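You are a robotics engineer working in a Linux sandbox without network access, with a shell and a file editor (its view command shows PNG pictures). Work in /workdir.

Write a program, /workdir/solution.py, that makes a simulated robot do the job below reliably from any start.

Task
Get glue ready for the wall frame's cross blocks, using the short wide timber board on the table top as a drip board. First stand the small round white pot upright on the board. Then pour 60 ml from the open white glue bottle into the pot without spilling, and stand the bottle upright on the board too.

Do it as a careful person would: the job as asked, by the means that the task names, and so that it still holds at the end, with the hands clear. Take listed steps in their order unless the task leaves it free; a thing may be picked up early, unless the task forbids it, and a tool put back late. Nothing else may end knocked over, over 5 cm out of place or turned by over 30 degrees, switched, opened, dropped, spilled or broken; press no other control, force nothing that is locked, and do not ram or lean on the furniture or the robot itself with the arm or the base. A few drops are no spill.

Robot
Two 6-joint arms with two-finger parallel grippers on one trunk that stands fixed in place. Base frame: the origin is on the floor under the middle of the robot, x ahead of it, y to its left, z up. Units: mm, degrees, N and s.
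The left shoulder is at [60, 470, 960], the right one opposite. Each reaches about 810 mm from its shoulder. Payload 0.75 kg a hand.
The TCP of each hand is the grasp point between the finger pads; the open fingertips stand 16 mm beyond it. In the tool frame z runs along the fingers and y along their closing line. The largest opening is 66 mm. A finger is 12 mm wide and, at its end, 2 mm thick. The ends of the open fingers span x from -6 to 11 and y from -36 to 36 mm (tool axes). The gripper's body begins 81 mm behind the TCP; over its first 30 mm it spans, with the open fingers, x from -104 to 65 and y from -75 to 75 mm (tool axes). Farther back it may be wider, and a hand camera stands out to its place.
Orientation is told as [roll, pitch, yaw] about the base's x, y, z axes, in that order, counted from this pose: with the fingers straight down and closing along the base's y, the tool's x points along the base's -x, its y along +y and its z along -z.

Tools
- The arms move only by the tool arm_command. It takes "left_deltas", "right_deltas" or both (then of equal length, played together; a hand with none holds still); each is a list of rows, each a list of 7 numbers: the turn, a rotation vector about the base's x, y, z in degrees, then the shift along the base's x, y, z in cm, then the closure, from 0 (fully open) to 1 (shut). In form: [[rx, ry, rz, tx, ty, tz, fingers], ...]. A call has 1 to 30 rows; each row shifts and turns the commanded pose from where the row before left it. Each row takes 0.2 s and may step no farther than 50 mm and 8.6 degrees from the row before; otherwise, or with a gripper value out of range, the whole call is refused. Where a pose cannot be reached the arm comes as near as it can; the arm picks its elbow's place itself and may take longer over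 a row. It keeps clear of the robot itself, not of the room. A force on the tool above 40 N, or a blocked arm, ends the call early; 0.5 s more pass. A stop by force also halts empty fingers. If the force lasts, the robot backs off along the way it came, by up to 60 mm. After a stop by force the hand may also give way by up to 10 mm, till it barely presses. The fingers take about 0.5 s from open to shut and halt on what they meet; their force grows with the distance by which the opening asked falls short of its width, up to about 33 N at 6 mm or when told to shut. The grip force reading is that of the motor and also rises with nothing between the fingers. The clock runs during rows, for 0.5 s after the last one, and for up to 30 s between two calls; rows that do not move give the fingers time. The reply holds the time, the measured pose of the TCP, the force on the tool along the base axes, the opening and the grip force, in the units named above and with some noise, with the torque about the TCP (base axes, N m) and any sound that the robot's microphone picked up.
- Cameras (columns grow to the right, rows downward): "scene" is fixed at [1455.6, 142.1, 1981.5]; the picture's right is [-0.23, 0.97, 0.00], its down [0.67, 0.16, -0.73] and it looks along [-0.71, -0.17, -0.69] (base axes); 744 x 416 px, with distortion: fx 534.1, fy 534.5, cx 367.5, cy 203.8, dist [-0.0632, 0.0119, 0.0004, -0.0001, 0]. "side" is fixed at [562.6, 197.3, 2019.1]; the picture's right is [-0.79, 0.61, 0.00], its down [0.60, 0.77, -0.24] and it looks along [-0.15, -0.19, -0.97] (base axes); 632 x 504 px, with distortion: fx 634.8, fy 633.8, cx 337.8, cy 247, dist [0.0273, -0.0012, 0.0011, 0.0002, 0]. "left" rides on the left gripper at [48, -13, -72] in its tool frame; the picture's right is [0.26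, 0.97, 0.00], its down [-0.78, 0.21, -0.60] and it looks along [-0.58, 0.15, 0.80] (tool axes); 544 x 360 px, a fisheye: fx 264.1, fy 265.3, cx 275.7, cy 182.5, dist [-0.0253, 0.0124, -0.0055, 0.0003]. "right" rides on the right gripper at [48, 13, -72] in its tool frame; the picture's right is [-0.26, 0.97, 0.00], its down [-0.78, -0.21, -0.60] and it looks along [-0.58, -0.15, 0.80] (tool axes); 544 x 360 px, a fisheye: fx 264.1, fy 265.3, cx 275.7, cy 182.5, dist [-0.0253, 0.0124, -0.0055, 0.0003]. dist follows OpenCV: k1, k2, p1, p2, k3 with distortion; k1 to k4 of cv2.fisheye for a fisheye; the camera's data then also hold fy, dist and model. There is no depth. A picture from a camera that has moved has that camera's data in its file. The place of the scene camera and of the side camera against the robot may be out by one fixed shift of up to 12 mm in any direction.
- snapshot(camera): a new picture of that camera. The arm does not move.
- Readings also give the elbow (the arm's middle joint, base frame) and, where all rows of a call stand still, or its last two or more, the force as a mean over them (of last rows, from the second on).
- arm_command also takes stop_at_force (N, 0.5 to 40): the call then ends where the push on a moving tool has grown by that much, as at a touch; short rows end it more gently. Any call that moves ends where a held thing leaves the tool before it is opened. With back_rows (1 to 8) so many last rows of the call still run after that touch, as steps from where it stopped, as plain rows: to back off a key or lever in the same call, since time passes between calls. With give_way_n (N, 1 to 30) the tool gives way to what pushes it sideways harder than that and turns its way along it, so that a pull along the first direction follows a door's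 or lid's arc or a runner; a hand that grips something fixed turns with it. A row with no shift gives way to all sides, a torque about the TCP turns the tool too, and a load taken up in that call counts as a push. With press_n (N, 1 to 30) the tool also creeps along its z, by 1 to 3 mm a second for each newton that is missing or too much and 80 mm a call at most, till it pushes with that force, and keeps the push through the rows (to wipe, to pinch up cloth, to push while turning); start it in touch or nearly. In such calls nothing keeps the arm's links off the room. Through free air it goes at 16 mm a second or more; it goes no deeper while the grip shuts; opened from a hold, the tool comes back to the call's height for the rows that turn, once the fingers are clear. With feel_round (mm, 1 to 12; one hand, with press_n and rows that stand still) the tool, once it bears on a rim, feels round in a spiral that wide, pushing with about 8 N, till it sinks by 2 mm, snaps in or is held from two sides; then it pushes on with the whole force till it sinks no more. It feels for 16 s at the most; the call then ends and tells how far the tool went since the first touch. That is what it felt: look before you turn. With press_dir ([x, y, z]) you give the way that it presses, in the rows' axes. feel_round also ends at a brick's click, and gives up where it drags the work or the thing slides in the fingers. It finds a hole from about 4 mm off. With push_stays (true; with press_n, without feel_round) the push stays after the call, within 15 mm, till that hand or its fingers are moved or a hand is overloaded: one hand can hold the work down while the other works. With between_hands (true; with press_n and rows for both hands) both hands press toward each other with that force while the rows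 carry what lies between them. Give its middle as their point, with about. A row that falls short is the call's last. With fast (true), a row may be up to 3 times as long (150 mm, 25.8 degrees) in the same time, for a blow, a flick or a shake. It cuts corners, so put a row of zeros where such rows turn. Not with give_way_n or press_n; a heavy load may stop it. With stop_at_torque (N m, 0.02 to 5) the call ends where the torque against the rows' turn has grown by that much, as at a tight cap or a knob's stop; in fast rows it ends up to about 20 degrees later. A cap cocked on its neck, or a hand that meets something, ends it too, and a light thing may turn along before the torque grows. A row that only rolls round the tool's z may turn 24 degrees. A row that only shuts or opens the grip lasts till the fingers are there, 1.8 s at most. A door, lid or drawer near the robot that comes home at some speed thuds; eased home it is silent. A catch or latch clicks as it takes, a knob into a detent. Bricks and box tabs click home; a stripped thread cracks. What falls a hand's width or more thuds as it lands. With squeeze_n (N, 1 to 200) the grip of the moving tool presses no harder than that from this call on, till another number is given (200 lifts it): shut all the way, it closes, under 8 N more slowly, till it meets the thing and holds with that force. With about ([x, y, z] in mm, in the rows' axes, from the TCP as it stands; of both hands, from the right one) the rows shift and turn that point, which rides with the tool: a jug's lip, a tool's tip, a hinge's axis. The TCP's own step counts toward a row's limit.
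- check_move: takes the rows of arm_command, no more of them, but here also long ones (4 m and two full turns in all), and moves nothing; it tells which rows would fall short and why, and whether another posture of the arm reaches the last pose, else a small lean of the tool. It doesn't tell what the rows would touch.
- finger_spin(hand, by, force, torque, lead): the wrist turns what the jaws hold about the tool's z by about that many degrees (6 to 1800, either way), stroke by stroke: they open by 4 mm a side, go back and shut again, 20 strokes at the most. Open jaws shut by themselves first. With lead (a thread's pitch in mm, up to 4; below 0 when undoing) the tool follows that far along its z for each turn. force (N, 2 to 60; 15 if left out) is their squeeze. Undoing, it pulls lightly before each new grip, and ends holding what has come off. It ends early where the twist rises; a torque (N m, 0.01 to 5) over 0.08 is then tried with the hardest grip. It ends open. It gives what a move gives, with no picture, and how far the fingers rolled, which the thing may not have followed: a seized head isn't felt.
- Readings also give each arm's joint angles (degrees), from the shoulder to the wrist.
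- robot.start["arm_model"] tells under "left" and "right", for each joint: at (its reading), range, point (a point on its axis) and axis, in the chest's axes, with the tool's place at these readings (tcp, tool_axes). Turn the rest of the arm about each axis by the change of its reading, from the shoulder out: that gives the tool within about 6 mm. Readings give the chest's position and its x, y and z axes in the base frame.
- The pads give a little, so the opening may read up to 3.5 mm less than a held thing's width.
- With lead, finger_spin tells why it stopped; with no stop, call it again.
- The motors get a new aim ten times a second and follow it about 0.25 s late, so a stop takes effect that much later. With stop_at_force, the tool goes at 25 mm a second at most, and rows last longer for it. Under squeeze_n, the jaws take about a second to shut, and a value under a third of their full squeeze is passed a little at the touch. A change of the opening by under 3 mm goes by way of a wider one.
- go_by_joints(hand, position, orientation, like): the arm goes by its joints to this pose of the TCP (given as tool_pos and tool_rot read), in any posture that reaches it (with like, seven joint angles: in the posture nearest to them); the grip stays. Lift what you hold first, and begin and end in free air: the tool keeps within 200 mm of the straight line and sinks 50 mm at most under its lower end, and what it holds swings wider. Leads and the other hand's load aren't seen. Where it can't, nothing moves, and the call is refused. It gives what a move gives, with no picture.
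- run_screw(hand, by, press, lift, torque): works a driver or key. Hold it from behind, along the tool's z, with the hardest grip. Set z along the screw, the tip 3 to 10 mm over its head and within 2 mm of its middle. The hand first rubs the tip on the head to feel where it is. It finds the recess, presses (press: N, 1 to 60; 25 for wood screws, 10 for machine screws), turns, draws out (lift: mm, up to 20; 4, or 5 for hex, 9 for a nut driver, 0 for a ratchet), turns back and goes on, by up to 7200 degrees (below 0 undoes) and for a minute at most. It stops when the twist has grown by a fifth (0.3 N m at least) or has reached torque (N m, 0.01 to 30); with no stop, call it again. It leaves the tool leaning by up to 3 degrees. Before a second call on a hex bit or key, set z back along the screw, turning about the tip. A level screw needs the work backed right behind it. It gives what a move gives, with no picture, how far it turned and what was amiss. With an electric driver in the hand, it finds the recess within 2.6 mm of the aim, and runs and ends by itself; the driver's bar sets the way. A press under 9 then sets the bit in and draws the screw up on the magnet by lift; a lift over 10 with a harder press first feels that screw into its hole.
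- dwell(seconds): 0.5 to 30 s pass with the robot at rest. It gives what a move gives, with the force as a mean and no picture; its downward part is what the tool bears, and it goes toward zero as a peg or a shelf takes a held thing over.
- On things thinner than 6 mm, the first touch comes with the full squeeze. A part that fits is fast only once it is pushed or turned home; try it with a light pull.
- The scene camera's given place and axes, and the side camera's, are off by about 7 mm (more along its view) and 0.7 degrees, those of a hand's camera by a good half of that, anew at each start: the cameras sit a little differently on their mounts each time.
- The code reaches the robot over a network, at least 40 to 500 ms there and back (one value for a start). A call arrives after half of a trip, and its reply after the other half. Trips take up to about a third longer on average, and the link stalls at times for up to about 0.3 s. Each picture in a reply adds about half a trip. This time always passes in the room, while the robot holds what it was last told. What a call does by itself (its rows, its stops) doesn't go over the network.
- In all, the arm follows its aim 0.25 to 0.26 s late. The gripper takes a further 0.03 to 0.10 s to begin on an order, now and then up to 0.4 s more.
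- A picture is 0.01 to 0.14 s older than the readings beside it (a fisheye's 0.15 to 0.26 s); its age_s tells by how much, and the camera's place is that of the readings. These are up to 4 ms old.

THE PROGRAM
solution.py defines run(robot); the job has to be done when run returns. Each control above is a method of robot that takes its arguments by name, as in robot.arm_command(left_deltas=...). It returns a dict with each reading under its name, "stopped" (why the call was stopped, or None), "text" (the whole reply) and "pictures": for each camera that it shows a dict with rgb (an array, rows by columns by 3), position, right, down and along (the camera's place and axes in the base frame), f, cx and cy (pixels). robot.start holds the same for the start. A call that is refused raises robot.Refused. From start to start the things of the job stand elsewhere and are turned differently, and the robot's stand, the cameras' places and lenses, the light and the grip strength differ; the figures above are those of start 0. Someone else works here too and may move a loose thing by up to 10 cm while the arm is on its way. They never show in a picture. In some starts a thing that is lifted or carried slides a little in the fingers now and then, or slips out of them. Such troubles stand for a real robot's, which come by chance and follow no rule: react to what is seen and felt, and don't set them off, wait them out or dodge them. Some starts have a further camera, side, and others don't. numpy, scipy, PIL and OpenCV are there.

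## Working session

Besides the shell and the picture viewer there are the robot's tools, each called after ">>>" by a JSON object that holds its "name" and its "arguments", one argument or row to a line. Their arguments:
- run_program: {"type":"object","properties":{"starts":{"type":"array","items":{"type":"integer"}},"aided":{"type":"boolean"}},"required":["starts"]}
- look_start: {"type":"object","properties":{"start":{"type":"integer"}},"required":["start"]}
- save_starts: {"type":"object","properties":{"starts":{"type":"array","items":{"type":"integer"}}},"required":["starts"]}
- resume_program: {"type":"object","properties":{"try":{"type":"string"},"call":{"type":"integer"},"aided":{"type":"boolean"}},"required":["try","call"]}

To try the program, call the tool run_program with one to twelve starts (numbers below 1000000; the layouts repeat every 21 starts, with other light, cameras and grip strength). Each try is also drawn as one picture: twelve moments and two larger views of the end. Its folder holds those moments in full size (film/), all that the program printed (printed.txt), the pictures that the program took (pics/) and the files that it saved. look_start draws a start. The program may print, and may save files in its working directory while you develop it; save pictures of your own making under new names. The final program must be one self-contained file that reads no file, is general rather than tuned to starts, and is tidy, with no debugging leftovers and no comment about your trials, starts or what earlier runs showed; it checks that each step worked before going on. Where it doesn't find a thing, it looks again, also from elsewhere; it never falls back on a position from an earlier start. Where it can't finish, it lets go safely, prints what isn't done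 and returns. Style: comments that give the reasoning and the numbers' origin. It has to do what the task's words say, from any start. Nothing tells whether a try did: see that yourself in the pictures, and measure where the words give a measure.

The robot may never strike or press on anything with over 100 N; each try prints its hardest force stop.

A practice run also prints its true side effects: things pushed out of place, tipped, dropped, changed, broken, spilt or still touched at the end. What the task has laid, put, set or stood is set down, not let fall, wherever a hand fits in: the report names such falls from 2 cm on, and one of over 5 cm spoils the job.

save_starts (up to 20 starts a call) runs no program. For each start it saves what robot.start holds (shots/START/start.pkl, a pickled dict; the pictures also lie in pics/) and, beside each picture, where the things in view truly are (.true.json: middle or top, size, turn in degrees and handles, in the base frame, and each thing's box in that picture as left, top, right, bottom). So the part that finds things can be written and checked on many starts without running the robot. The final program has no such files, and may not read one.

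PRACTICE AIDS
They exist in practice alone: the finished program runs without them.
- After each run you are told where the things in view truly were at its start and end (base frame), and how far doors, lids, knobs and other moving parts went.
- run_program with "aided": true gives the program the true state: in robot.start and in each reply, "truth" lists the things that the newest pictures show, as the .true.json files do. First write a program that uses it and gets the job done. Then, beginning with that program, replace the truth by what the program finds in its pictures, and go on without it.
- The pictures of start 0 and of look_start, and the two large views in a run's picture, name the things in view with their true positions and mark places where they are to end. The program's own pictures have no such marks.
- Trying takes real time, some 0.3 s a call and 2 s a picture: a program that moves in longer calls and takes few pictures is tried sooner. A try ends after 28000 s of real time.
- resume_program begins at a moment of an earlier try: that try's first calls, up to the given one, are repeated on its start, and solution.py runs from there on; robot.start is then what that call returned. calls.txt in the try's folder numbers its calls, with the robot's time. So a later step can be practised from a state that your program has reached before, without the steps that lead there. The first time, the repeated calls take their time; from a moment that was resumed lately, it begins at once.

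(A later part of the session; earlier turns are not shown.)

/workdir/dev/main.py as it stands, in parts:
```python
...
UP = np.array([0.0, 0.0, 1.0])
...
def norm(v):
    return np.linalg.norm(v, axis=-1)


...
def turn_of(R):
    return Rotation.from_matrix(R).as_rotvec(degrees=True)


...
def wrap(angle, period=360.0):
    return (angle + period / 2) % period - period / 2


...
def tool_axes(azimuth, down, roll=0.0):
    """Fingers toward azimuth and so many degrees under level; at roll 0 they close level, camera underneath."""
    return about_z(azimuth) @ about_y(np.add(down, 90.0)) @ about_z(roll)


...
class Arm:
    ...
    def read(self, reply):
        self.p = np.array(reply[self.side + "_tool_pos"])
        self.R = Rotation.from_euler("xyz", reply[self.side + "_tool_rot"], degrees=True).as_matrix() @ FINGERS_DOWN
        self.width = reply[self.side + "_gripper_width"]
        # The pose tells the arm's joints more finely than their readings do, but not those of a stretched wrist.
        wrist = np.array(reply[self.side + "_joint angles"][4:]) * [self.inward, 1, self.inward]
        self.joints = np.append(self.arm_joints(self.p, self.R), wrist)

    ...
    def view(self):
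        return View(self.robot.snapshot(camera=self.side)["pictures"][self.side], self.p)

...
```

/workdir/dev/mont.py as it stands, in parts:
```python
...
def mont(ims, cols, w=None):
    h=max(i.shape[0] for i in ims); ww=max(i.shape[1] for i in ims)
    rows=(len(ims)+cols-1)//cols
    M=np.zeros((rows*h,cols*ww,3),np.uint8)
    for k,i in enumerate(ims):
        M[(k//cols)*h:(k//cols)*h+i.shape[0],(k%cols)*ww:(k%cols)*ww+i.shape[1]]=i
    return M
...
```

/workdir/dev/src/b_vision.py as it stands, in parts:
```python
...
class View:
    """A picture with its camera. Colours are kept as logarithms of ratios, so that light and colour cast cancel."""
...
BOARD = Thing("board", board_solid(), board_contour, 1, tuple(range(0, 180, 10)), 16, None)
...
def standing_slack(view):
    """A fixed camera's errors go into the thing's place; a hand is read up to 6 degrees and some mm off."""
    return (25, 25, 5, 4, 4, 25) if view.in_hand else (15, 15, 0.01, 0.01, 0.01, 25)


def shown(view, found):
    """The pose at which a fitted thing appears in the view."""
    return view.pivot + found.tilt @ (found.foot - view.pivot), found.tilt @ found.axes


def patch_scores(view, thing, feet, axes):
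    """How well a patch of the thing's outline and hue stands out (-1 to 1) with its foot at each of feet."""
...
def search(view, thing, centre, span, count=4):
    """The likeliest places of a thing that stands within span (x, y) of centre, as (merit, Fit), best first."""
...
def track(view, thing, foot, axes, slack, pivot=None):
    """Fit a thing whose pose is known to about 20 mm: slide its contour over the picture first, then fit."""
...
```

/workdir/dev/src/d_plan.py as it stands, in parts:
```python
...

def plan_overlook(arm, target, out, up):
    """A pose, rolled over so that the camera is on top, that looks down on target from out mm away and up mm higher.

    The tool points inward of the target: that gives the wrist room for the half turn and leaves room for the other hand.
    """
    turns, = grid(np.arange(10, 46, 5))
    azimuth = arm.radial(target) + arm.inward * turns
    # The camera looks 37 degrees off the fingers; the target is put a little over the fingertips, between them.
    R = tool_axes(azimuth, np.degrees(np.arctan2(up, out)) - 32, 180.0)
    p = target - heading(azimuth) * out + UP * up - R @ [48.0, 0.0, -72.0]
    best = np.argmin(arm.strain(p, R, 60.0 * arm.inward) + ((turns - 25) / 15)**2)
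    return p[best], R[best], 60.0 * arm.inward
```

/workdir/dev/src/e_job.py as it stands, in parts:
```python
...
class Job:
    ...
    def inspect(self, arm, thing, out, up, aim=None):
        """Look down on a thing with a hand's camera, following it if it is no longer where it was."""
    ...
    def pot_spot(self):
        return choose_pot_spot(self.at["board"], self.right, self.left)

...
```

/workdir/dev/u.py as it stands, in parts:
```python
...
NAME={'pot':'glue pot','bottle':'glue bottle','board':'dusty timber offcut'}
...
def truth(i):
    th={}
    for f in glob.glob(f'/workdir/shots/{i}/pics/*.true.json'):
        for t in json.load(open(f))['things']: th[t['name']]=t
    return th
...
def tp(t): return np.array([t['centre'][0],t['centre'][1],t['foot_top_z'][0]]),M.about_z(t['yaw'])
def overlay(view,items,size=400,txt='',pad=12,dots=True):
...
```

```bash
cd /workdir; cat dev/src/e_job.py; cat dev/hook.py dev/build.py dev/u.py dev/s1.py dev/tr.py
```

```text
# ---------------------------------------------------------------- the job

# Search merit and fit quality: true finds score about 0.3 to 0.5 in both, look-alikes 0.2 at most.
GOOD_MERIT, GOOD_FIT = 0.14, 0.22
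HOVER = 28.0        # things are carried this far over the board: the hands are read up to 15 mm off in height


class Job:
    def __init__(self, robot):
        self.robot = robot
        self.right, self.left = Arm(robot, "right"), Arm(robot, "left")
        self.cameras = [camera for camera in ("scene", "side") if camera in robot.start["pictures"]]
        self.at = {}        # the things' poses, by name
        self.grip_down = None
        self.volume = 0.0

    def places(self, *things):
        return [(thing, *self.at[thing.name]) for thing in things if thing.name in self.at]

    def spare(self, thing):
        """How far the thing's whole foot is inside the board's edges."""
        foot, axes = self.at[thing.name]
        return board_margin(self.at["board"], foot + thing.solid[thing.solid[:, 2] == 0] @ axes.T).min()

    # Looking.

    def sightings(self, view, thing, centre, span):
        """Good finds of a thing on the bench or on the board, best first, leaving out the other things' places."""
        found = search(view, thing, centre * FLAT + UP * BENCH_Z, span)
        if thing is not BOARD and "board" in self.at:
            board = self.at["board"]
            found = [entry for entry in found if board_margin(board, entry[1].foot) < 0]
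            if norm((board[0] - centre) * FLAT) < max(span) + 135:
                on_board = search(view, thing, board[0] + UP * BOARD_SIZE[2], (144, 144), count=2)
                found += [entry for entry in on_board if board_margin(board, entry[1].foot) > -10]
        others = [foot for other, foot, _ in self.places(POT, BOTTLE) if other is not thing and thing is not BOARD]
        found = [entry for entry in found if all(norm((entry[1].foot - foot) * FLAT) > 55 for foot in others)]
        return sorted((entry for entry in found if entry[0] > GOOD_MERIT), key=lambda entry: -entry[0])

    def locate(self, thing, pictures=None, not_at=None):
        """Find a thing anywhere in reach: with the fixed cameras, again with the arms aside, then with the hands'."""
        def fresh(found):
            return [entry for entry in found if not_at is None or norm((entry[1].foot - not_at) * FLAT) > 60]

        for again in (False, True):
            if again:
                self.right.park()
                self.left.park()
            found = []
            for camera in self.cameras:
                view = View((pictures if pictures and not again else self.robot.snapshot(camera=camera)["pictures"])[camera])
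                found += fresh(self.sightings(view, thing, np.array([580.0, 0.0, 0.0]), (288, 624)))    # all in reach
            if found:
                best = max(found, key=lambda entry: entry[0])[1]
                self.at[thing.name] = np.mean([f.foot for _, f in found if norm(f.foot - best.foot) < 45], 0), best.axes
                note("located", thing.name, self.at[thing.name][0] - true(thing)[0])  # DEV
                return
        for arm, y in ((self.right, -400), (self.right, -150), (self.left, 150), (self.left, 400)):
            centre = np.array([580.0, y, BENCH_Z])
            arm.travel(*plan_overlook(arm, centre, 200, 360), within=30)
            found = fresh(self.sightings(arm.view(), thing, centre, (240, 240)))
            arm.park()
            if found:
                self.at[thing.name] = found[0][1][:2]
                return
        raise Trouble(f"the {thing.name} is nowhere to be seen")

    def inspect(self, arm, thing, out, up, aim=None):
        """Look down on a thing with a hand's camera, following it if it is no longer where it was."""
        for _ in range(4):
            foot = self.at[thing.name][0]
            arm.travel(*plan_overlook(arm, aim() if aim else foot + UP * thing.solid[:, 2].max() / 2, out, up), within=20)
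            view = arm.view()
            found = self.sightings(view, thing, foot, (144, 144))
            if not found:
                self.locate(thing, not_at=foot)
                continue
            f = found[0][1]
            judge("inspect %.2f" % found[0][0], thing, view, f)  # DEV
            self.at[thing.name] = f.foot, f.axes
            if norm(f.foot - foot) < 60:
                return
        raise Trouble(f"the {thing.name} cannot be made out from close by")

    def update(self, view, thing, tilt_slack=4.0):
        """Correct the pose of a standing thing from a hand's view, level the view by it, and give the tilt."""
        f = track(view, thing, *self.at[thing.name], (15, 15, 6, tilt_slack, tilt_slack, 6))
        judge("update", thing, view, f)  # DEV
        if f.quality < GOOD_FIT:
            raise Trouble(f"the {thing.name} is not where it was")
        self.at[thing.name] = f.foot, f.axes
        view.level(f.tilt)
        return f.tilt

    @staticmethod
    def update_held(view, arm):
        """Correct the pose of a held thing from the other hand's levelled view."""
        foot, axes = arm.carried()
        f = track(view, arm.held.thing, foot, axes, (12, 12, 10, 5, 5, 8), pivot=arm.p + arm.held.error)
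        judge("held", arm.held.thing, view, f)  # DEV
        if f.quality < GOOD_FIT:
            return False
        in_tool = arm.R.T @ f.tilt
        arm.held = Held(arm.held.thing, in_tool @ arm.R @ arm.held.foot, in_tool @ f.axes,
                        arm.held.error + f.tilt @ (f.foot - foot))
        return True

    def set_down(self, arm, watcher, plan):
        """Stand the held thing on the board at plan(), which gives the spot and the tool's azimuth.

        The other hand's camera sees thing and board together, so that neither arm's error matters.
        """
        thing = arm.held.thing
        for look in range(4):
            spot, azimuth = plan()
            foot, axes = arm.carried()
            # Turn the thing upright if it has come to lean in the fingers.
            R = turn(np.degrees(np.cross(axes[:, 2], UP))) @ arm.R
            R = about_z(azimuth - bearing(R[:, 2])) @ R
            note("set_down", spot + HOVER * UP - foot, "lean", lean(axes[:, 2]), true(thing)[2], "error", arm.held.error)  # DEV
            if look and norm((spot - foot) * FLAT) < 5 and lean(axes[:, 2]) < 5:
                break
            arm.carry(spot + HOVER * UP, R, HINGED_DOWN if thing is POT else HINGED_SIDEWAYS, speed=80, within=4)
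            view = watcher.view()
            self.update(view, BOARD)
            self.update_held(view, arm)
        arm.touch_down(arm.carried()[0][2] - spot[2])
        foot, axes = arm.carried()
        self.at[thing.name] = foot * FLAT + spot * UP, about_z(bearing(axes[:, 0]))
        self.let_go(arm)
        view = watcher.view()
        self.update(view, BOARD)
        self.update(view, thing, 0.5)
        note("SET", thing.name, "spare", self.spare(thing), "planned", board_margin(self.at["board"], spot), "true", board_margin((true(BOARD)[0], about_z(true(BOARD)[1])), true(thing)[0]))  # DEV

    def let_go(self, arm):
        """Open, and leave the way that the fingers came: up from the pot's rim, back from the bottle."""
        back = -heading(bearing(arm.R[:, 2]))
        if arm is self.right:
            arm.open_to(36)
            arm.move(arm.raised(arm.p, arm.R, arm.p[2] + 45) if norm(arm.wrist(arm.p, arm.R)) < 540 else arm.p + 45 * UP + 8 * back, arm.R, speed=60, within=15)
        else:
            arm.open_to(FULL_OPENING)
            arm.shift(75 * back + 10 * UP, speed=60, within=15)
        arm.closure = 0.0

    # The pot.

    def pot_spot(self):
        return choose_pot_spot(self.at["board"], self.right, self.left)

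    def stand_pot(self):
        arm = self.right
        # The left hand looks on from high enough to clear the bottle.
        self.inspect(self.left, BOARD, 190, 290, lambda: self.pot_spot() + 20 * UP)
        self.inspect(arm, POT, 160, 250)
        around = self.places(BOARD, BOTTLE)
        down, side = plan_pot_grip(arm, self.at["pot"][0], self.pot_spot(), around)
        azimuth = plan_rim_grip(arm, self.at["pot"][0], down, side, around)[1]
        note("plan pot", down, side, azimuth)  # DEV
        # From here the camera, which sits under the tool, sees the whole pot between the fingers.
        arm.travel(self.at["pot"][0] - 70 * heading(azimuth) + 85 * UP, tool_axes(azimuth, max(down, 45)), HINGED_DOWN)
        tilt = self.update(arm.view(), POT)
        p, R = rim_grip(self.at["pot"][0], azimuth, down, side)
        arm.closure = 1 - 44 / FULL_OPENING
        arm.move(p + 42 * UP, tilt @ R, HINGED_DOWN, within=5)
        view = arm.view(); judge("above", POT, view, track(view, POT, *self.at["pot"], (15, 15, 5, 4, 4, 6)))  # DEV
        arm.move(p, tilt @ R, speed=50, within=4)
        arm.view()  # DEV
        arm.grip(POT, arm.R.T @ (self.at["pot"][0] - arm.p), arm.R.T)
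        arm.view()  # DEV
        arm.shift(UP * (self.pot_spot()[2] + HOVER - self.at["pot"][0][2]), speed=60)
        arm.view()  # DEV
        self.set_down(arm, self.left, lambda: (self.pot_spot(), plan_rim_grip(arm, self.pot_spot(), down, side, around)[1]))

    # The bottle.

    def pick_bottle(self):
        arm = self.left
        self.inspect(arm, BOTTLE, 170, 250)
        azimuth, down = plan_bottle_grip(arm, self.at["bottle"], self.at["board"], self.at["pot"][0], self.places(BOARD, POT))
        R = tool_axes(azimuth, down)
        arm.travel(self.at["bottle"][0] + BODY_GRIP_Z * UP - 110 * heading(azimuth), R, HINGED_SIDEWAYS)
        # At 60 mm the fingertips are still short of the bottle.
        for back in (60, -2):
            tilt = self.update(arm.view(), BOTTLE)
            arm.move(self.at["bottle"][0] + BODY_GRIP_Z * UP - back * heading(azimuth), tilt @ R, speed=50, within=4)
        view = arm.view(); judge("between", BOTTLE, view, track(view, BOTTLE, *self.at["bottle"], (15, 15, 5, 4, 4, 6)))  # DEV
        arm.grip(BOTTLE, R.T @ (self.at["bottle"][0] - arm.p) * [1, 0, 1], R.T @ about_z(azimuth))
        arm.view()  # DEV
        self.grip_down = down
        arm.shift(UP * (self.at["board"][0][2] + BOARD_SIZE[2] + HOVER - self.at["bottle"][0][2]), speed=60)
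        arm.view()  # DEV

    def watch_pot(self):
        """The right hand's levelled view of the pot; measures the glue in it."""
        view = self.right.view()
        self.update(view, POT)
        self.volume = glue_volume(view, self.at["pot"][0])
        return view

    def pouring_pose(self, azimuth, down, roll):
        held = self.left.held
        axis = held.axes[:, 2]
        return pour_pose(self.at["pot"][0] + POT_HEIGHT * UP - held.error, held.foot + MOUTH_Z * axis, axis, azimuth, down, roll)

    def pour(self):
        arm = self.left
        self.right.travel(*plan_overlook(self.right, self.at["pot"][0] + 50 * UP, 135, 165))
        self.update(self.watch_pot(), BOARD, 1.0)
        if not arm.held:
            self.pick_bottle()
        _, azimuth, down = plan_pour(arm, self.at["pot"][0], self.grip_down, self.places(BOARD, POT))
        upright = tool_axes(azimuth, self.grip_down)
        beside = self.at["pot"][0] + 120 * heading(azimuth + 90) + HOVER * UP
        arm.carry(beside, upright, HINGED_SIDEWAYS)
        arm.view()  # DEV
        roll = 55.0
        while self.volume == 0:
            arm.move(*self.pouring_pose(azimuth, down, roll), speed=50, within=5)
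            self.update_held(self.watch_pot(), arm)
            foot, axes = arm.carried()
            tilt = lean(axes[:, 2])
            note("roll", roll, "tilt", tilt, true(BOTTLE)[2], "mouth", foot + MOUTH_Z * axes[:, 2] - self.at["pot"][0], "error", arm.held.error, "ml", self.volume)  # DEV
            roll += 7.0 if tilt < 70 else 3.5
            if tilt > 125:
                raise Trouble("no glue comes out")
        for _ in range(40):
            self.robot.dwell(seconds=1.2)
            last = self.volume
            self.watch_pot()
            note("ML", self.volume, "w2", arm.joints[5], true(BOTTLE)[2])  # DEV
            if self.volume > DOSE_ML - 1.5:
                break
            if self.volume - last < 0.5 * (DOSE_ML - self.volume):
                arm.roll(np.clip((DOSE_ML - self.volume) / 14, 0.4, 2.5), 1.0)
        arm.roll(-22, 6.0)
        self.robot.dwell(seconds=2.0)
        self.watch_pot()
        note("FINAL ML", self.volume)  # DEV
        p, R = self.pouring_pose(azimuth, down, 50.0)
        arm.move(p + 10 * UP, R, speed=50, within=12)
        arm.carry(beside, upright, speed=60, within=12)
        arm.view()  # DEV

    def stand_bottle(self):
        arm = self.left

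        def plan():
            return plan_bottle_spot(arm, self.at["board"], self.at["pot"][0], self.grip_down, self.places(BOARD, POT))[1:]

        self.right.travel(*plan_overlook(self.right, plan()[0] + 80 * UP, 230, 190), within=20)
        view = self.right.view()
        self.update(view, BOARD)
        self.update(view, POT, 0.5)
        self.set_down(arm, self.right, plan)


def run(robot):
    job = Job(robot)
    for arm in (job.left, job.right):
        arm.hop(arm.joints)
    for thing in (BOARD, POT, BOTTLE):
        job.locate(thing, robot.start["pictures"])
    job.stand_pot()
    job.pour()
    job.stand_bottle()
    job.left.park()
    job.right.park()

# ---- development only
import pickle as _pk, sys as _sys
np.set_printoptions(precision=1, suppress=True, linewidth=200)
_LOG = dict(shots=[], trace=[], truth={}, time=0.0)
_OUT = _sys.stdout
def note(*a):
    print(f"[{_LOG['time']:.0f}]", *[round(float(x), 2) if isinstance(x, (float, np.floating)) else x for x in a], file=_OUT, flush=True)
    _LOG['trace'].append(('note', len(_LOG['shots']), a))
def trace(*a):
    _LOG['trace'].append(tuple({k: v for k, v in x.items() if k not in ('pictures', 'text', 'truth')} if isinstance(x, dict) else x for x in a))
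def true(thing):
    t = _LOG['truth'].get({'pot': 'glue pot', 'bottle': 'glue bottle', 'board': 'dusty timber offcut'}[thing.name])
    if not t: return np.zeros(3), 0.0, 0.0
    return np.array([*t['centre'][:2], t['foot_top_z'][0]]), t['yaw'], t['tilt']
def judge(tag, thing, view, f):
    p, yaw, tilt = true(thing)
    _LOG['trace'].append(('fit', len(_LOG['shots']) - 1, tag, thing.name, view.pivot, view.eye, view.axes, tuple(f)))
    note(tag, thing.name, '#%d' % (len(_LOG['shots']) - 1), 'q', f.quality, 'err', f.foot - p, 'yaw', '' if thing is POT else wrap(bearing(f.axes[:, 0]) - yaw, 180.), 'tilt', turn_of(f.tilt)[:2])
class _Proxy:
    def __init__(s, robot):
        s.r = robot; s.start = robot.start; s.Refused = robot.Refused; s.take(robot.start); s.last = robot.start
    def take(s, r):
        for t in r.get('truth', []): _LOG['truth'][t['name']] = t
        if 'time' in r: _LOG['time'] = r['time']; s.last = r
        for c, p in r.get('pictures', {}).items():
            q = dict(p); q['rgb'] = cv2.imencode('.png', p['rgb'])[1]
            _LOG['shots'].append(dict(cam=c, pic=q, truth=dict(_LOG['truth']), r={k: v for k, v in s.last.items() if k not in ('pictures', 'text', 'truth', 'arm_model')}))
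        extra = [l for l in r.get('text', '').split('\n') if not l.startswith(('left_', 'right_', 'chest', 'time', 'stop')) and l and 'joints allow' not in l] if 'time' in r else []
        if extra: note('TEXT', extra)
        return r
    def __getattr__(s, name):
        return lambda **kw: s.take(getattr(s.r, name)(**kw))
if 'run' in globals():
    _run = run
    def run(robot):
        global _OUT
        _OUT = open('notes.txt', 'w')
        try: _run(_Proxy(robot))
        except Trouble as t: print('TROUBLE', t); note('TROUBLE', t)
        finally: _pk.dump(_LOG, open('log.pkl', 'wb'))
import sys,glob,re
src=''.join(open(f).read() for f in sorted(glob.glob('/workdir/dev/src/*.py')))
open('/workdir/dev/main.py','w').write(src+'\n'+open('/workdir/dev/hook.py').read())
final=''.join(l for l in src.splitlines(True) if not l.rstrip().endswith('# DEV'))
mode=sys.argv[1] if len(sys.argv)>1 else ''
if mode=='dev': open('/workdir/solution.py','w').write(open('/workdir/dev/main.py').read())
if mode=='final': open('/workdir/solution.py','w').write(final)
import sys; sys.path.insert(0,'/workdir/dev')
import main as M, cv2, numpy as np, pickle, json, glob, time
from mont import mont
np.set_printoptions(precision=1,suppress=True,linewidth=200)
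COL=[(255,0,0),(0,255,255),(0,255,0),(0,0,255),(255,0,255)]
NAME={'pot':'glue pot','bottle':'glue bottle','board':'dusty timber offcut'}
TH={'pot':M.POT,'bottle':M.BOTTLE,'board':M.BOARD}
def truth(i):
    th={}
    for f in glob.glob(f'/workdir/shots/{i}/pics/*.true.json'):
        for t in json.load(open(f))['things']: th[t['name']]=t
    return th
def start(i): return pickle.load(open(f'/workdir/shots/{i}/start.pkl','rb'))
def tp(t): return np.array([t['centre'][0],t['centre'][1],t['foot_top_z'][0]]),M.about_z(t['yaw'])
def overlay(view,items,size=400,txt='',pad=12,dots=True):
    uvs=[M.contour_pixels(view,sh,p,R) for sh,p,R in items]
    uv=np.vstack([u[1] for u in uvs]); lo=np.maximum(uv.min(0)-pad,0); hi=np.minimum(uv.max(0)+pad,view.size); c=(lo+hi)/2; k=size/max((hi-lo).max(),20)
    A=np.array([[k,0,size/2-k*c[0]],[0,k,size/2-k*c[1]]])
    im=cv2.warpAffine(view.lens['rgb'][:,:,::-1].copy(),A,(size,size),flags=cv2.INTER_CUBIC)
    for _,u,n,kinds in uvs if dots else []:
        for a,b,kd in zip(u,n,kinds):
            a=np.clip(A@[*a,1],-999,2999); cv2.circle(im,(int(a[0]*16),int(a[1]*16)),16,COL[kd],-1,cv2.LINE_AA,4)
    cv2.putText(im,txt,(3,14),0,0.5,(0,255,255),1,cv2.LINE_AA)
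    return im
from u import *
for i in eval(sys.argv[1]):
    s=start(i); th=truth(i)
    for c in ('scene','side'):
        if c not in s['pictures']: continue
        v=M.View(s['pictures'][c]); out=f'{i} {c:5s}'; t0=time.time()
        for n,T in TH.items():
            p,R=tp(th[NAME[n]]); res=[]; po=tp(th['glue pot'])[0]
            for m,f in M.search(v,T,np.array([600,0,900.]),(240,624)):
                if n=='bottle' and M.norm(f.foot-po)<70: continue
                res.append((m,f.quality,np.linalg.norm(f.foot-p),M.wrap(M.turn_of(f.axes@R.T)[2],180)))
            good=[r for r in res if r[2]<45]; bad=[r for r in res if r[2]>=45]
            g=max(good) if good else (0,0,0,0); b=max(bad) if bad else (0,0,0,0)
            out+=f' | {g[0]:.2f} {g[1]:.2f} e{g[2]:3.0f}'+(f' y{g[3]:4.0f}' if n!='pot' else '')+f' ({b[0]:.2f} {b[1]:.2f})'+('!!' if b[0]>0.7*g[0] else '  ')
        print(out,f'{time.time()-t0:.1f}s')
from u import *
L=pickle.load(open(sys.argv[1]+'/log.pkl','rb')); t0=float(sys.argv[2]); t1=float(sys.argv[3])
for e in L['trace']:
    if e[0]=='play' and t0<=e[6]['time']<=t1:
        s=e[1]; r=e[6]
        print(r['time'],s[0],'p',np.round(r[s+'_tool_pos']),'q',e[3],'lag',e[4]-e[3],'band',e[5],'F',np.round(r[s+'_contact_force']),r['stopped'] or '')
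```

```bash
cd /workdir; ls runs/010_start3 runs/010_start3/pics; cat runs/010_start3/notes.txt; cat runs/010_start3/calls.txt | cut -c1-150; cat dev/mont.py
```

```text
runs/010_start3:
calls.txt
film
film.png
log.pkl
notes.txt
pics
printed.txt
solution.py

runs/010_start3/pics:
000_left.json
000_left.png
000_right.json
000_right.png
000_scene.json
000_scene.png
000_side.json
000_side.png
005_left.json
005_left.png
007_left.json
007_left.png
010_left.json
010_left.png
012_left.json
012_left.png
[2] located board [-11.4 -12.8   0. ]
[2] located pot [-12.  -13.6   0. ]
[2] located bottle [ -9.6 -13.3  -0. ]
[16] inspect 0.17 board #4 q 0.34 err [-62.5 -66.9  -2.4] yaw 87.35 tilt [-0.1 -0.5]
[19] inspect 0.25 board #5 q 0.4 err [ -8.2 -10.5  -5.6] yaw -1.82 tilt [ 1.9 -3.4]
[22] inspect 0.18 board #6 q 0.36 err [-66.2 -66.4  -2.3] yaw 87.71 tilt [-0.1 -1.7]
[24] inspect 0.24 board #7 q 0.39 err [-7.9 -9.6 -5.4] yaw -1.81 tilt [ 1.8 -3.3]
[24] TROUBLE the board cannot be made out from close by
1 1.5 s go_by_joints
2 2.5 s go_by_joints
3 16.1 s arm_command
4 16.5 s snapshot
5 18.9 s arm_command
6 19.3 s snapshot
7 21.6 s arm_command
8 21.9 s snapshot
9 24.4 s arm_command
10 24.7 s snapshot
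import cv2, numpy as np, sys
def mont(ims, cols, w=None):
    h=max(i.shape[0] for i in ims); ww=max(i.shape[1] for i in ims)
    rows=(len(ims)+cols-1)//cols
    M=np.zeros((rows*h,cols*ww,3),np.uint8)
    for k,i in enumerate(ims):
        M[(k//cols)*h:(k//cols)*h+i.shape[0],(k%cols)*ww:(k%cols)*ww+i.shape[1]]=i
    return M
if __name__=='__main__':
    import pickle
    for part in range(4):
        ims=[]
        for i in range(part*6,part*6+6):
            s=pickle.load(open(f'shots/{i}/start.pkl','rb'))
            im=s['pictures']['scene']['rgb'][:,:,::-1].copy(); cv2.putText(im,str(i),(5,25),0,0.9,(0,255,255),2); ims.append(im)
        cv2.imwrite(f'dev/m{part}.png',mont(ims,2))
```

```bash
cd /workdir; cat > dev/t.py <<'E'
from u import *
ims=[cv2.imread(f'/workdir/runs/010_start3/pics/{n}_left.png') for n in ('005','007','010','012')]
cv2.imwrite('/workdir/dev/v.png',mont(ims,2))
E
cd dev; python3 t.py; cat ../runs/010_start3/pics/005_left.json
```

```text
{"position": [452.7, 82.4, 1235.4], "right": [-0.9252, -0.2852, 0.2504], "down": [-0.3707, 0.8206, -0.435], "along": [-0.0815, -0.4954, -0.8648], "f": 264.1, "cx": 275.7, "cy": 182.5, "fy": 265.3, "dist": [-0.0253, 0.0124, -0.0055, 0.0003], "model": "fisheye", "age_s": 0.206}
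```

View /workdir/dev/v.png

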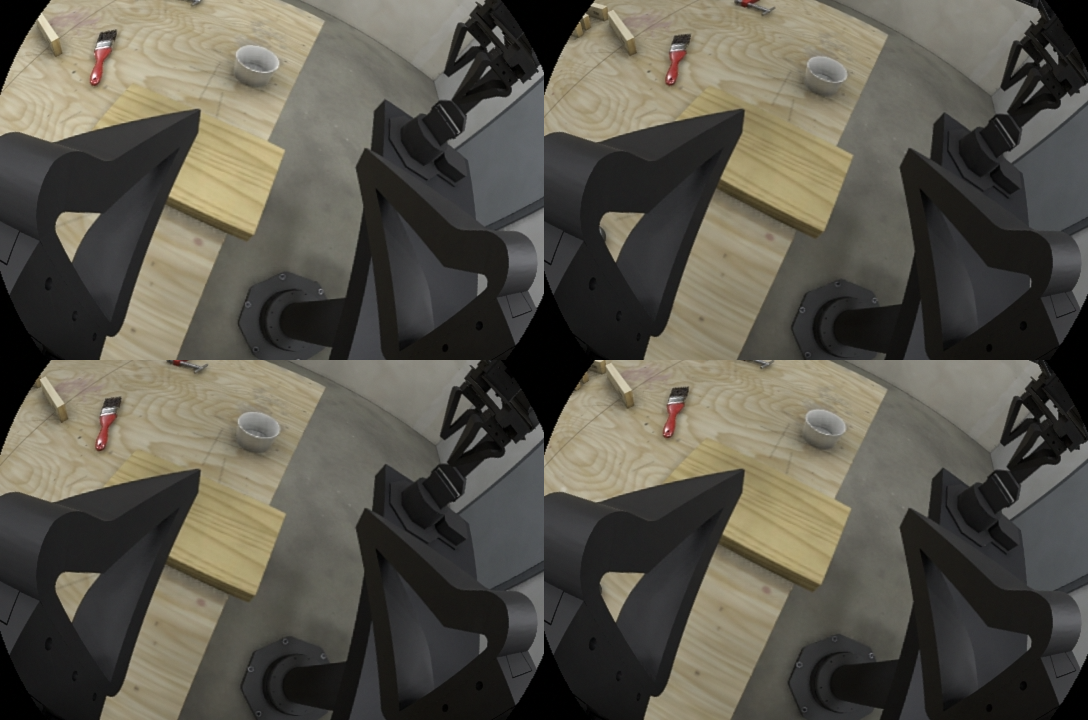

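```bash
cd /workdir/dev; sed -i "s/note('TROUBLE', t)/note('TROUBLE', str(t))/" hook.py; python3 build.py; cat > t.py <<'E'
from u import *
th=truth(3); p,R=tp(th[NAME['board']])
ims=[]
for n in ('005','007'):
    pic=json.load(open(f'/workdir/runs/010_start3/pics/{n}_left.json')); pic['rgb']=cv2.imread(f'/workdir/runs/010_start3/pics/{n}_left.png')[:,:,::-1].copy()
    ax=np.array([pic['right'],pic['down'],pic['along']]); 
    v=M.View(pic,np.array(pic['position'])+80*ax[2]-30*ax[1])
    for m,f in M.search(v,M.BOARD,p+[-11,-13,0],(144,144)):
        print(n,round(m,2),round(f.quality,2),f.foot-p,M.wrap(M.turn_of(f.axes@R.T)[2],180))
        ims.append(overlay(v,[(M.BOARD,*M.shown(v,f))],300,f'{m:.2f}'))
    f=M.track(v,M.BOARD,p+[-11,-13,0],R,M.standing_slack(v)); pp,RR=M.shown(v,f); m=f.quality*M.patch_scores(v,M.BOARD,pp[None],RR)[0]
    print('track',round(m,2),round(f.quality,2),f.foot-p); ims.append(overlay(v,[(M.BOARD,*M.shown(v,f))],300,f'T {m:.2f}'))
cv2.imwrite('v.png',mont(ims,5))
E
python3 t.py; python3 s1.py "range(21)"
```

```text
005 0.17 0.34 [-62.5 -66.6  -2.4] 87.30883223785375
005 0.14 0.42 [ -8.7 -11.   -5.7] -1.7897010836683194
005 0.09 0.21 [-61.1  67.8   0.8] 88.14119226202115
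005 0.07 0.24 [-89.6  -7.3  -6.3] -3.691354846756326
track 0.14 0.42 [ -8.6 -11.   -5.7]
007 0.26 0.4 [ -9.7 -10.8  -5.9] -1.7700900545096374
007 0.11 0.32 [-29.8 -64.8  -2.3] 86.94442508487455
007 0.11 0.28 [-81.9  -9.3  -7.3] -3.180516413395594
007 0.09 0.17 [-58.3  74.    0.4] 88.37949564073642
track 0.26 0.4 [ -9.6 -10.7  -6. ]
0 scene | 0.32 0.39 e  7 (0.13 0.25)   | 0.27 0.36 e 11 y   2 (0.03 0.12)   | 0.45 0.53 e  8 y   0 (0.16 0.31)   2.7s
0 side  | 0.38 0.40 e  6 (0.07 0.16)   | 0.32 0.41 e  9 y   1 (0.04 0.14)   | 0.29 0.35 e  7 y  -0 (0.08 0.17)   2.7s
1 scene | 0.30 0.40 e 11 (0.04 0.12)   | 0.15 0.31 e  4 y -18 (0.05 0.13)   | 0.40 0.48 e 10 y   0 (0.08 0.20)   2.7s
1 side  | 0.30 0.35 e 13 (0.03 0.11)   | 0.31 0.38 e 12 y   0 (0.05 0.13)   | 0.44 0.50 e 12 y   0 (0.12 0.31)   3.2s
2 scene | 0.33 0.41 e  8 (0.08 0.18)   | 0.36 0.43 e  5 y  -2 (0.07 0.19)   | 0.26 0.43 e  5 y   1 (0.09 0.25)   3.1s
2 side  | 0.32 0.35 e  3 (0.08 0.16)   | 0.34 0.38 e  5 y  -0 (0.04 0.11)   | 0.39 0.44 e  4 y  -0 (0.12 0.21)   3.3s
3 scene | 0.35 0.43 e 17 (0.07 0.19)   | 0.32 0.38 e 17 y  -3 (0.20 0.29)   | 0.42 0.50 e 17 y  -1 (0.18 0.38)   3.6s
3 side  | 0.32 0.34 e 22 (0.06 0.17)   | 0.38 0.44 e 17 y  -3 (0.05 0.11)   | 0.40 0.48 e 19 y  -0 (0.13 0.30)   3.8s
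4 scene | 0.28 0.36 e  4 (0.12 0.19)   | 0.31 0.39 e 42 y  -2 (0.19 0.28)   | 0.45 0.51 e 16 y  -1 (0.18 0.33)   3.5s
4 side  | 0.34 0.36 e  9 (0.10 0.14)   | 0.28 0.35 e 14 y   3 (0.03 0.11)   | 0.39 0.47 e 11 y  -1 (0.08 0.19)   3.4s
5 scene | 0.29 0.35 e  8 (0.08 0.17)   | 0.29 0.36 e 16 y   1 (0.06 0.23)   | 0.41 0.48 e  9 y   1 (0.12 0.30)   3.2s
5 side  | 0.40 0.43 e 15 (0.07 0.13)   | 0.32 0.37 e 18 y  -2 (0.09 0.21)   | 0.33 0.44 e 15 y   0 (0.08 0.27)   4.0s
6 scene | 0.32 0.40 e 13 (0.08 0.16)   | 0.26 0.32 e 11 y   4 (0.06 0.15)   | 0.42 0.52 e 12 y   0 (0.11 0.25)   3.2s
6 side  | 0.30 0.36 e  9 (0.04 0.11)   | 0.38 0.47 e 10 y   0 (0.08 0.17)   | 0.39 0.49 e  9 y  -1 (0.12 0.28)   3.4s
7 scene | 0.22 0.34 e 15 (0.06 0.14)   | 0.23 0.33 e  9 y  10 (0.02 0.10)   | 0.38 0.48 e 10 y  -0 (0.09 0.24)   3.1s
7 side  | 0.33 0.36 e  9 (0.07 0.16)   | 0.31 0.45 e  7 y  -1 (0.10 0.19)   | 0.42 0.51 e  9 y   0 (0.12 0.30)   2.8s
8 scene | 0.31 0.43 e 18 (0.12 0.23)   | 0.27 0.36 e 14 y -14 (0.08 0.19)   | 0.39 0.46 e 14 y  -0 (0.18 0.30)   3.7s
8 side  | 0.29 0.32 e 14 (0.02 0.07)   | 0.26 0.42 e 13 y   0 (0.06 0.18)   | 0.29 0.37 e 13 y  -0 (0.10 0.21)   3.2s
9 scene | 0.33 0.39 e 16 (0.04 0.09)   | 0.24 0.33 e 17 y  -4 (0.03 0.10)   | 0.43 0.51 e 14 y   1 (0.15 0.31)   3.1s
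9 side  | 0.33 0.36 e 15 (0.11 0.16)   | 0.29 0.33 e 16 y   1 (0.02 0.08)   | 0.31 0.40 e 15 y   0 (0.05 0.18)   3.0s
10 scene | 0.33 0.40 e 21 (0.12 0.25)   | 0.28 0.35 e 28 y  17 (0.12 0.23)   | 0.38 0.46 e 25 y   1 (0.08 0.19)   3.8s
10 side  | 0.33 0.35 e  9 (0.05 0.12)   | 0.32 0.48 e 14 y  -2 (0.03 0.16)   | 0.27 0.35 e 13 y  -0 (0.08 0.22)   2.9s
11 scene | 0.33 0.43 e 16 (0.12 0.23)   | 0.31 0.38 e 19 y  -6 (0.11 0.21)   | 0.44 0.49 e 16 y  -0 (0.11 0.21)   2.5s
11 side  | 0.36 0.39 e  3 (0.06 0.15)   | 0.30 0.42 e  4 y  -2 (0.05 0.13)   | 0.28 0.33 e  3 y   0 (0.10 0.19)   2.6s
12 scene | 0.31 0.43 e  9 (0.16 0.28)   | 0.32 0.39 e  6 y  -8 (0.09 0.22)   | 0.38 0.51 e  7 y   0 (0.04 0.10)   2.9s
12 side  | 0.31 0.33 e 15 (0.13 0.18)   | 0.36 0.41 e 10 y   2 (0.09 0.15)   | 0.24 0.30 e 12 y   1 (0.08 0.18)   3.2s
13 scene | 0.34 0.37 e 10 (0.05 0.09)   | 0.28 0.34 e 13 y   4 (0.04 0.11)   | 0.37 0.44 e  7 y   0 (0.12 0.29)   2.6s
13 side  | 0.25 0.32 e 13 (0.04 0.09)   | 0.32 0.44 e 14 y   1 (0.05 0.16)   | 0.38 0.49 e 13 y   0 (0.14 0.31)   2.5s
14 scene | 0.30 0.37 e  9 (0.12 0.26)   | 0.33 0.40 e 10 y  -8 (0.09 0.21)   | 0.39 0.50 e  9 y   0 (0.07 0.20)   2.6s
14 side  | 0.35 0.41 e  7 (0.05 0.21)   | 0.47 0.52 e  2 y   1 (0.05 0.17)   | 0.31 0.40 e  3 y  -0 (0.07 0.17)   2.5s
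15 scene | 0.31 0.35 e  9 (0.06 0.15)   | 0.23 0.33 e 13 y  -2 (0.02 0.13)   | 0.41 0.48 e 12 y   0 (0.09 0.23)   3.0s
15 side  | 0.36 0.40 e 11 (0.09 0.19)   | 0.41 0.47 e  9 y   2 (0.05 0.13)   | 0.43 0.51 e  9 y   1 (0.15 0.33)   3.3s
16 scene | 0.30 0.38 e 18 (0.06 0.15)   | 0.25 0.42 e 31 y  -3 (0.08 0.17)   | 0.40 0.47 e 20 y   0 (0.06 0.13)   2.7s
16 side  | 0.30 0.35 e 13 (0.08 0.16)   | 0.26 0.42 e 16 y  -1 (0.06 0.20)   | 0.28 0.35 e 13 y   1 (0.06 0.16)   2.6s
17 scene | 0.35 0.43 e  7 (0.08 0.16)   | 0.23 0.43 e  7 y  -6 (0.06 0.16)   | 0.42 0.49 e  6 y   0 (0.17 0.37)   2.8s
17 side  | 0.28 0.36 e  2 (0.08 0.19)   | 0.29 0.43 e  1 y  -1 (0.04 0.12)   | 0.41 0.50 e  1 y   0 (0.12 0.26)   2.7s
18 scene | 0.27 0.37 e 28 (0.14 0.30)   | 0.18 0.30 e 27 y  -6 (0.07 0.20)   | 0.47 0.53 e 22 y   1 (0.12 0.36)   2.8s
18 side  | 0.28 0.34 e  4 (0.06 0.17)   | 0.29 0.43 e  9 y   1 (0.07 0.18)   | 0.32 0.39 e  8 y   1 (0.07 0.15)   2.9s
19 scene | 0.33 0.43 e 10 (0.13 0.21)   | 0.46 0.51 e 11 y   0 (0.25 0.29)   | 0.45 0.51 e 11 y  -0 (0.14 0.29)   3.1s
19 side  | 0.35 0.38 e 11 (0.22 0.29)   | 0.34 0.41 e  9 y  14 (0.11 0.22)   | 0.40 0.52 e  9 y   0 (0.12 0.28)   3.0s
20 scene | 0.33 0.41 e  9 (0.08 0.15)   | 0.32 0.40 e 10 y -14 (0.11 0.24)   | 0.43 0.51 e  9 y   0 (0.16 0.26)   2.7s
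20 side  | 0.41 0.43 e  5 (0.05 0.10)   | 0.27 0.33 e  6 y  -4 (0.02 0.10)   | 0.34 0.43 e  6 y   1 (0.11 0.24)   2.8s
```

View /workdir/dev/v.png

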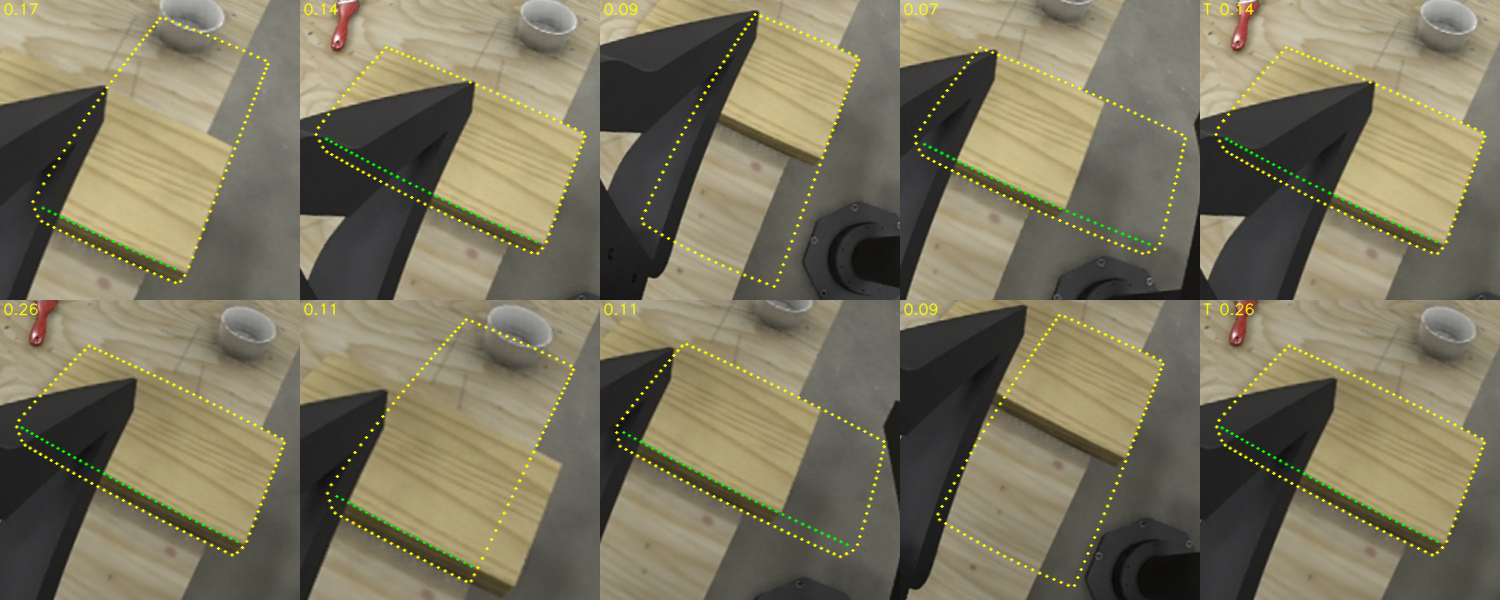

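```bash
cd /workdir/dev; cat > t.py <<'E'
from u import *
for i in (0,3,7,12,24):
    th=truth(i)
    for n in NAME.values(): print(i,{k:v for k,v in th[n].items() if k not in('box','name')})
th=truth(3); p,R=tp(th[NAME['board']])
ims=[]
for n in ('005',):
    pic=json.load(open(f'/workdir/runs/010_start3/pics/{n}_left.json')); pic['rgb']=cv2.imread(f'/workdir/runs/010_start3/pics/{n}_left.png')[:,:,::-1].copy()
    ax=np.array([pic['right'],pic['down'],pic['along']]); 
    v=M.View(pic,np.array(pic['position'])+80*ax[2]-30*ax[1])
    f=M.track(v,M.BOARD,p+[-11,-13,0],R,M.standing_slack(v)); 
    ims.append(overlay(v,[(M.BOARD,*M.shown(v,f))],600,'',pad=25))
    l=v.smooth[...,1]; v.lens=dict(v.lens); v.lens['rgb']=np.repeat(np.clip((l-0.1)*400,0,255).astype(np.uint8)[...,None],3,2)
    ims.append(overlay(v,[(M.BOARD,*M.shown(v,f))],600,'',pad=25))
cv2.imwrite('v.png',mont(ims,2))
E
python3 t.py
```

```text
0 {'centre': [571.0, -217.0, 923.0], 'size': [84.0, 82.0, 45.0], 'yaw': -109.0, 'tilt': 0, 'foot_top_z': [900.0, 945.0]}
0 {'centre': [527.0, 301.0, 984.0], 'size': [64.0, 45.0, 168.0], 'yaw': 109.0, 'tilt': 0, 'foot_top_z': [900.0, 1068.0]}
0 {'centre': [592.0, 133.0, 919.0], 'size': [270.0, 140.0, 38.0], 'yaw': 16.0, 'tilt': 0, 'foot_top_z': [900.0, 938.0]}
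3 {'centre': [535.0, -322.0, 923.0], 'size': [84.0, 82.0, 45.0], 'yaw': -22.0, 'tilt': 0, 'foot_top_z': [900.0, 945.0]}
3 {'centre': [591.0, 192.0, 984.0], 'size': [64.0, 45.0, 168.0], 'yaw': -28.0, 'tilt': 0, 'foot_top_z': [900.0, 1068.0]}
3 {'centre': [556.0, -82.0, 919.0], 'size': [270.0, 140.0, 38.0], 'yaw': 1.0, 'tilt': 0, 'foot_top_z': [900.0, 938.0]}
7 {'centre': [510.0, -261.0, 923.0], 'size': [84.0, 82.0, 45.0], 'yaw': 148.0, 'tilt': 0, 'foot_top_z': [900.0, 945.0]}
7 {'centre': [584.0, 279.0, 984.0], 'size': [64.0, 45.0, 168.0], 'yaw': -62.0, 'tilt': 0, 'foot_top_z': [900.0, 1068.0]}
7 {'centre': [568.0, -67.0, 919.0], 'size': [270.0, 140.0, 38.0], 'yaw': -155.0, 'tilt': 0, 'foot_top_z': [900.0, 938.0]}
12 {'centre': [580.0, -164.0, 923.0], 'size': [84.0, 82.0, 45.0], 'yaw': -70.0, 'tilt': 0, 'foot_top_z': [900.0, 945.0]}
12 {'centre': [673.0, 341.0, 984.0], 'size': [64.0, 45.0, 168.0], 'yaw': 117.0, 'tilt': 0, 'foot_top_z': [900.0, 1068.0]}
12 {'centre': [509.0, 163.0, 919.0], 'size': [270.0, 140.0, 38.0], 'yaw': -96.0, 'tilt': 0, 'foot_top_z': [900.0, 938.0]}
24 {'centre': [535.0, -322.0, 923.0], 'size': [84.0, 82.0, 45.0], 'yaw': -22.0, 'tilt': 0, 'foot_top_z': [900.0, 945.0]}
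24 {'centre': [591.0, 192.0, 984.0], 'size': [64.0, 45.0, 168.0], 'yaw': -28.0, 'tilt': 0, 'foot_top_z': [900.0, 1068.0]}
24 {'centre': [556.0, -82.0, 919.0], 'size': [270.0, 140.0, 38.0], 'yaw': 1.0, 'tilt': 0, 'foot_top_z': [900.0, 938.0]}
```

View /workdir/dev/v.png

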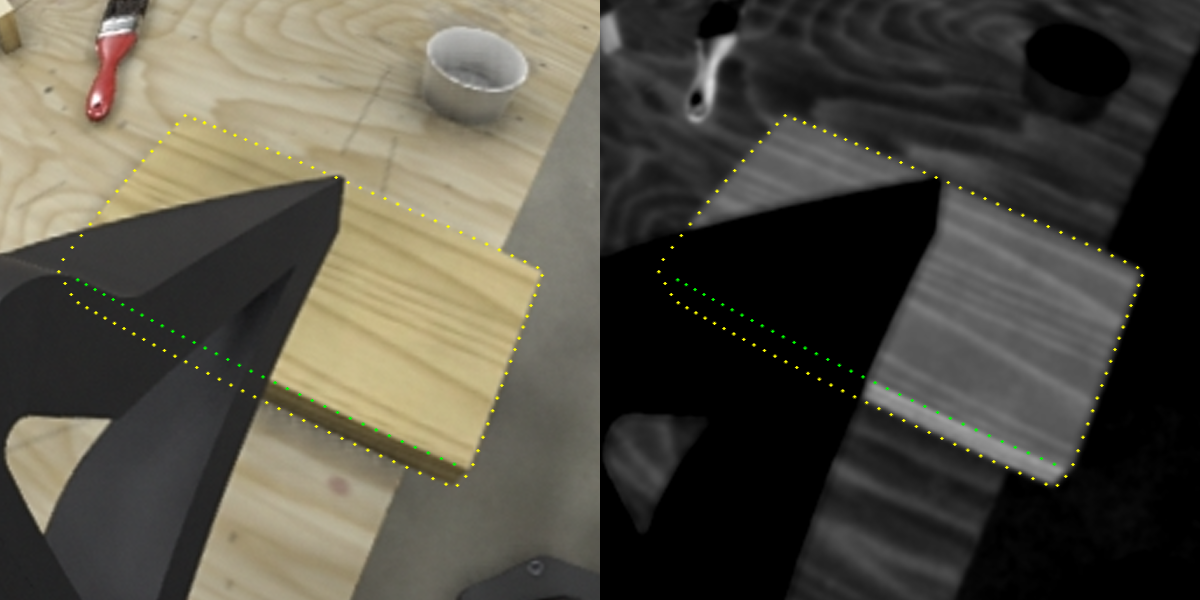

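```bash
cd /workdir/dev; python3 - <<'E'
import re
def sub(f,a,b,n=1):
    s=open(f).read(); assert s.count(a)>=1,(f,a); open(f,'w').write(s.replace(a,b))
sub('src/d_plan.py','def plan_overlook(arm, target, out, up):','def plan_overlook(arm, target, out, up, off=32):')
sub('src/d_plan.py',"""    # The camera looks 37 degrees off the fingers; the target is put a little over the fingertips, between them.
    R = tool_axes(azimuth, np.degrees(np.arctan2(up, out)) - 32, 180.0)""","""    # The picture spans from the tool's own direction to 76 degrees off it, and the fingertips show at 28. At off 32
    # the target shows between them; a wide thing needs the clear field over them.
    R = tool_axes(azimuth, np.degrees(np.arctan2(up, out)) - off, 180.0)""")
sub('src/e_job.py',"out, up), within=20)\n            view = arm.view()","out, up, 22 if thing is BOARD else 32), within=20)\n            view = arm.view()")
sub('src/e_job.py',"""            f = found[0][1]
            judge""","""            f = max(found, key=lambda entry: entry[0] * (1.5 if norm(entry[1].foot - foot) < 40 else 1))[1]
            judge""")
sub('src/e_job.py',"self.inspect(self.left, BOARD, 190, 290, lambda: self.pot_spot() + 20 * UP)","self.inspect(self.left, BOARD, 190, 290)")
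E
cat > ed.py <<'E'
def sub(f,a,b):
    f='/workdir/dev/src/'+f; s=open(f).read(); assert s.count(a)==1,(f,s.count(a),a); open(f,'w').write(s.replace(a,b))
E
python3 build.py dev
```

```text
(no output)
```

>>> {"name": "run_program", "arguments": {
  "starts": [3],
  "aided": true
}}

```text
start 3: the program ran to its end; ended at 210 s after 125 calls; force stops 0; side effects: none; picture: runs/011_start3/film.png
truly, at the start (base frame, mm): glue pot middle [535.0, -322.0, 923.0], turned -22.0 degrees; dusty timber offcut middle [556.0, -82.0, 919.0], turned 1.0 degrees; glue bottle middle [591.0, 192.0, 984.0], turned -28.0 degrees
truly, at the end (base frame, mm): glue pot middle [484.0, -89.0, 961.0], turned 14.0 degrees; dusty timber offcut middle [556.0, -82.0, 919.0], turned 1.0 degrees; glue bottle middle [584.0, -75.0, 1022.0], turned -53.0 degrees; glue bottle cap middle [700.0, 150.0, 908.0], turned -90.0 degrees; paint brush middle [835.0, -213.0, 907.0], turned -55.0 degrees
truly, parts that move: clamp screw turns from 0 (shut) to 5400 (open) degrees: 0 at the start, 0 to 0 on the way, 0 at the end; clamp pad slides from 0 (shut) to 60 (open) mm: 0 at the start, 0 to 0 on the way, 0 at the end
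TROUBLE the left arm cannot reach the place
```

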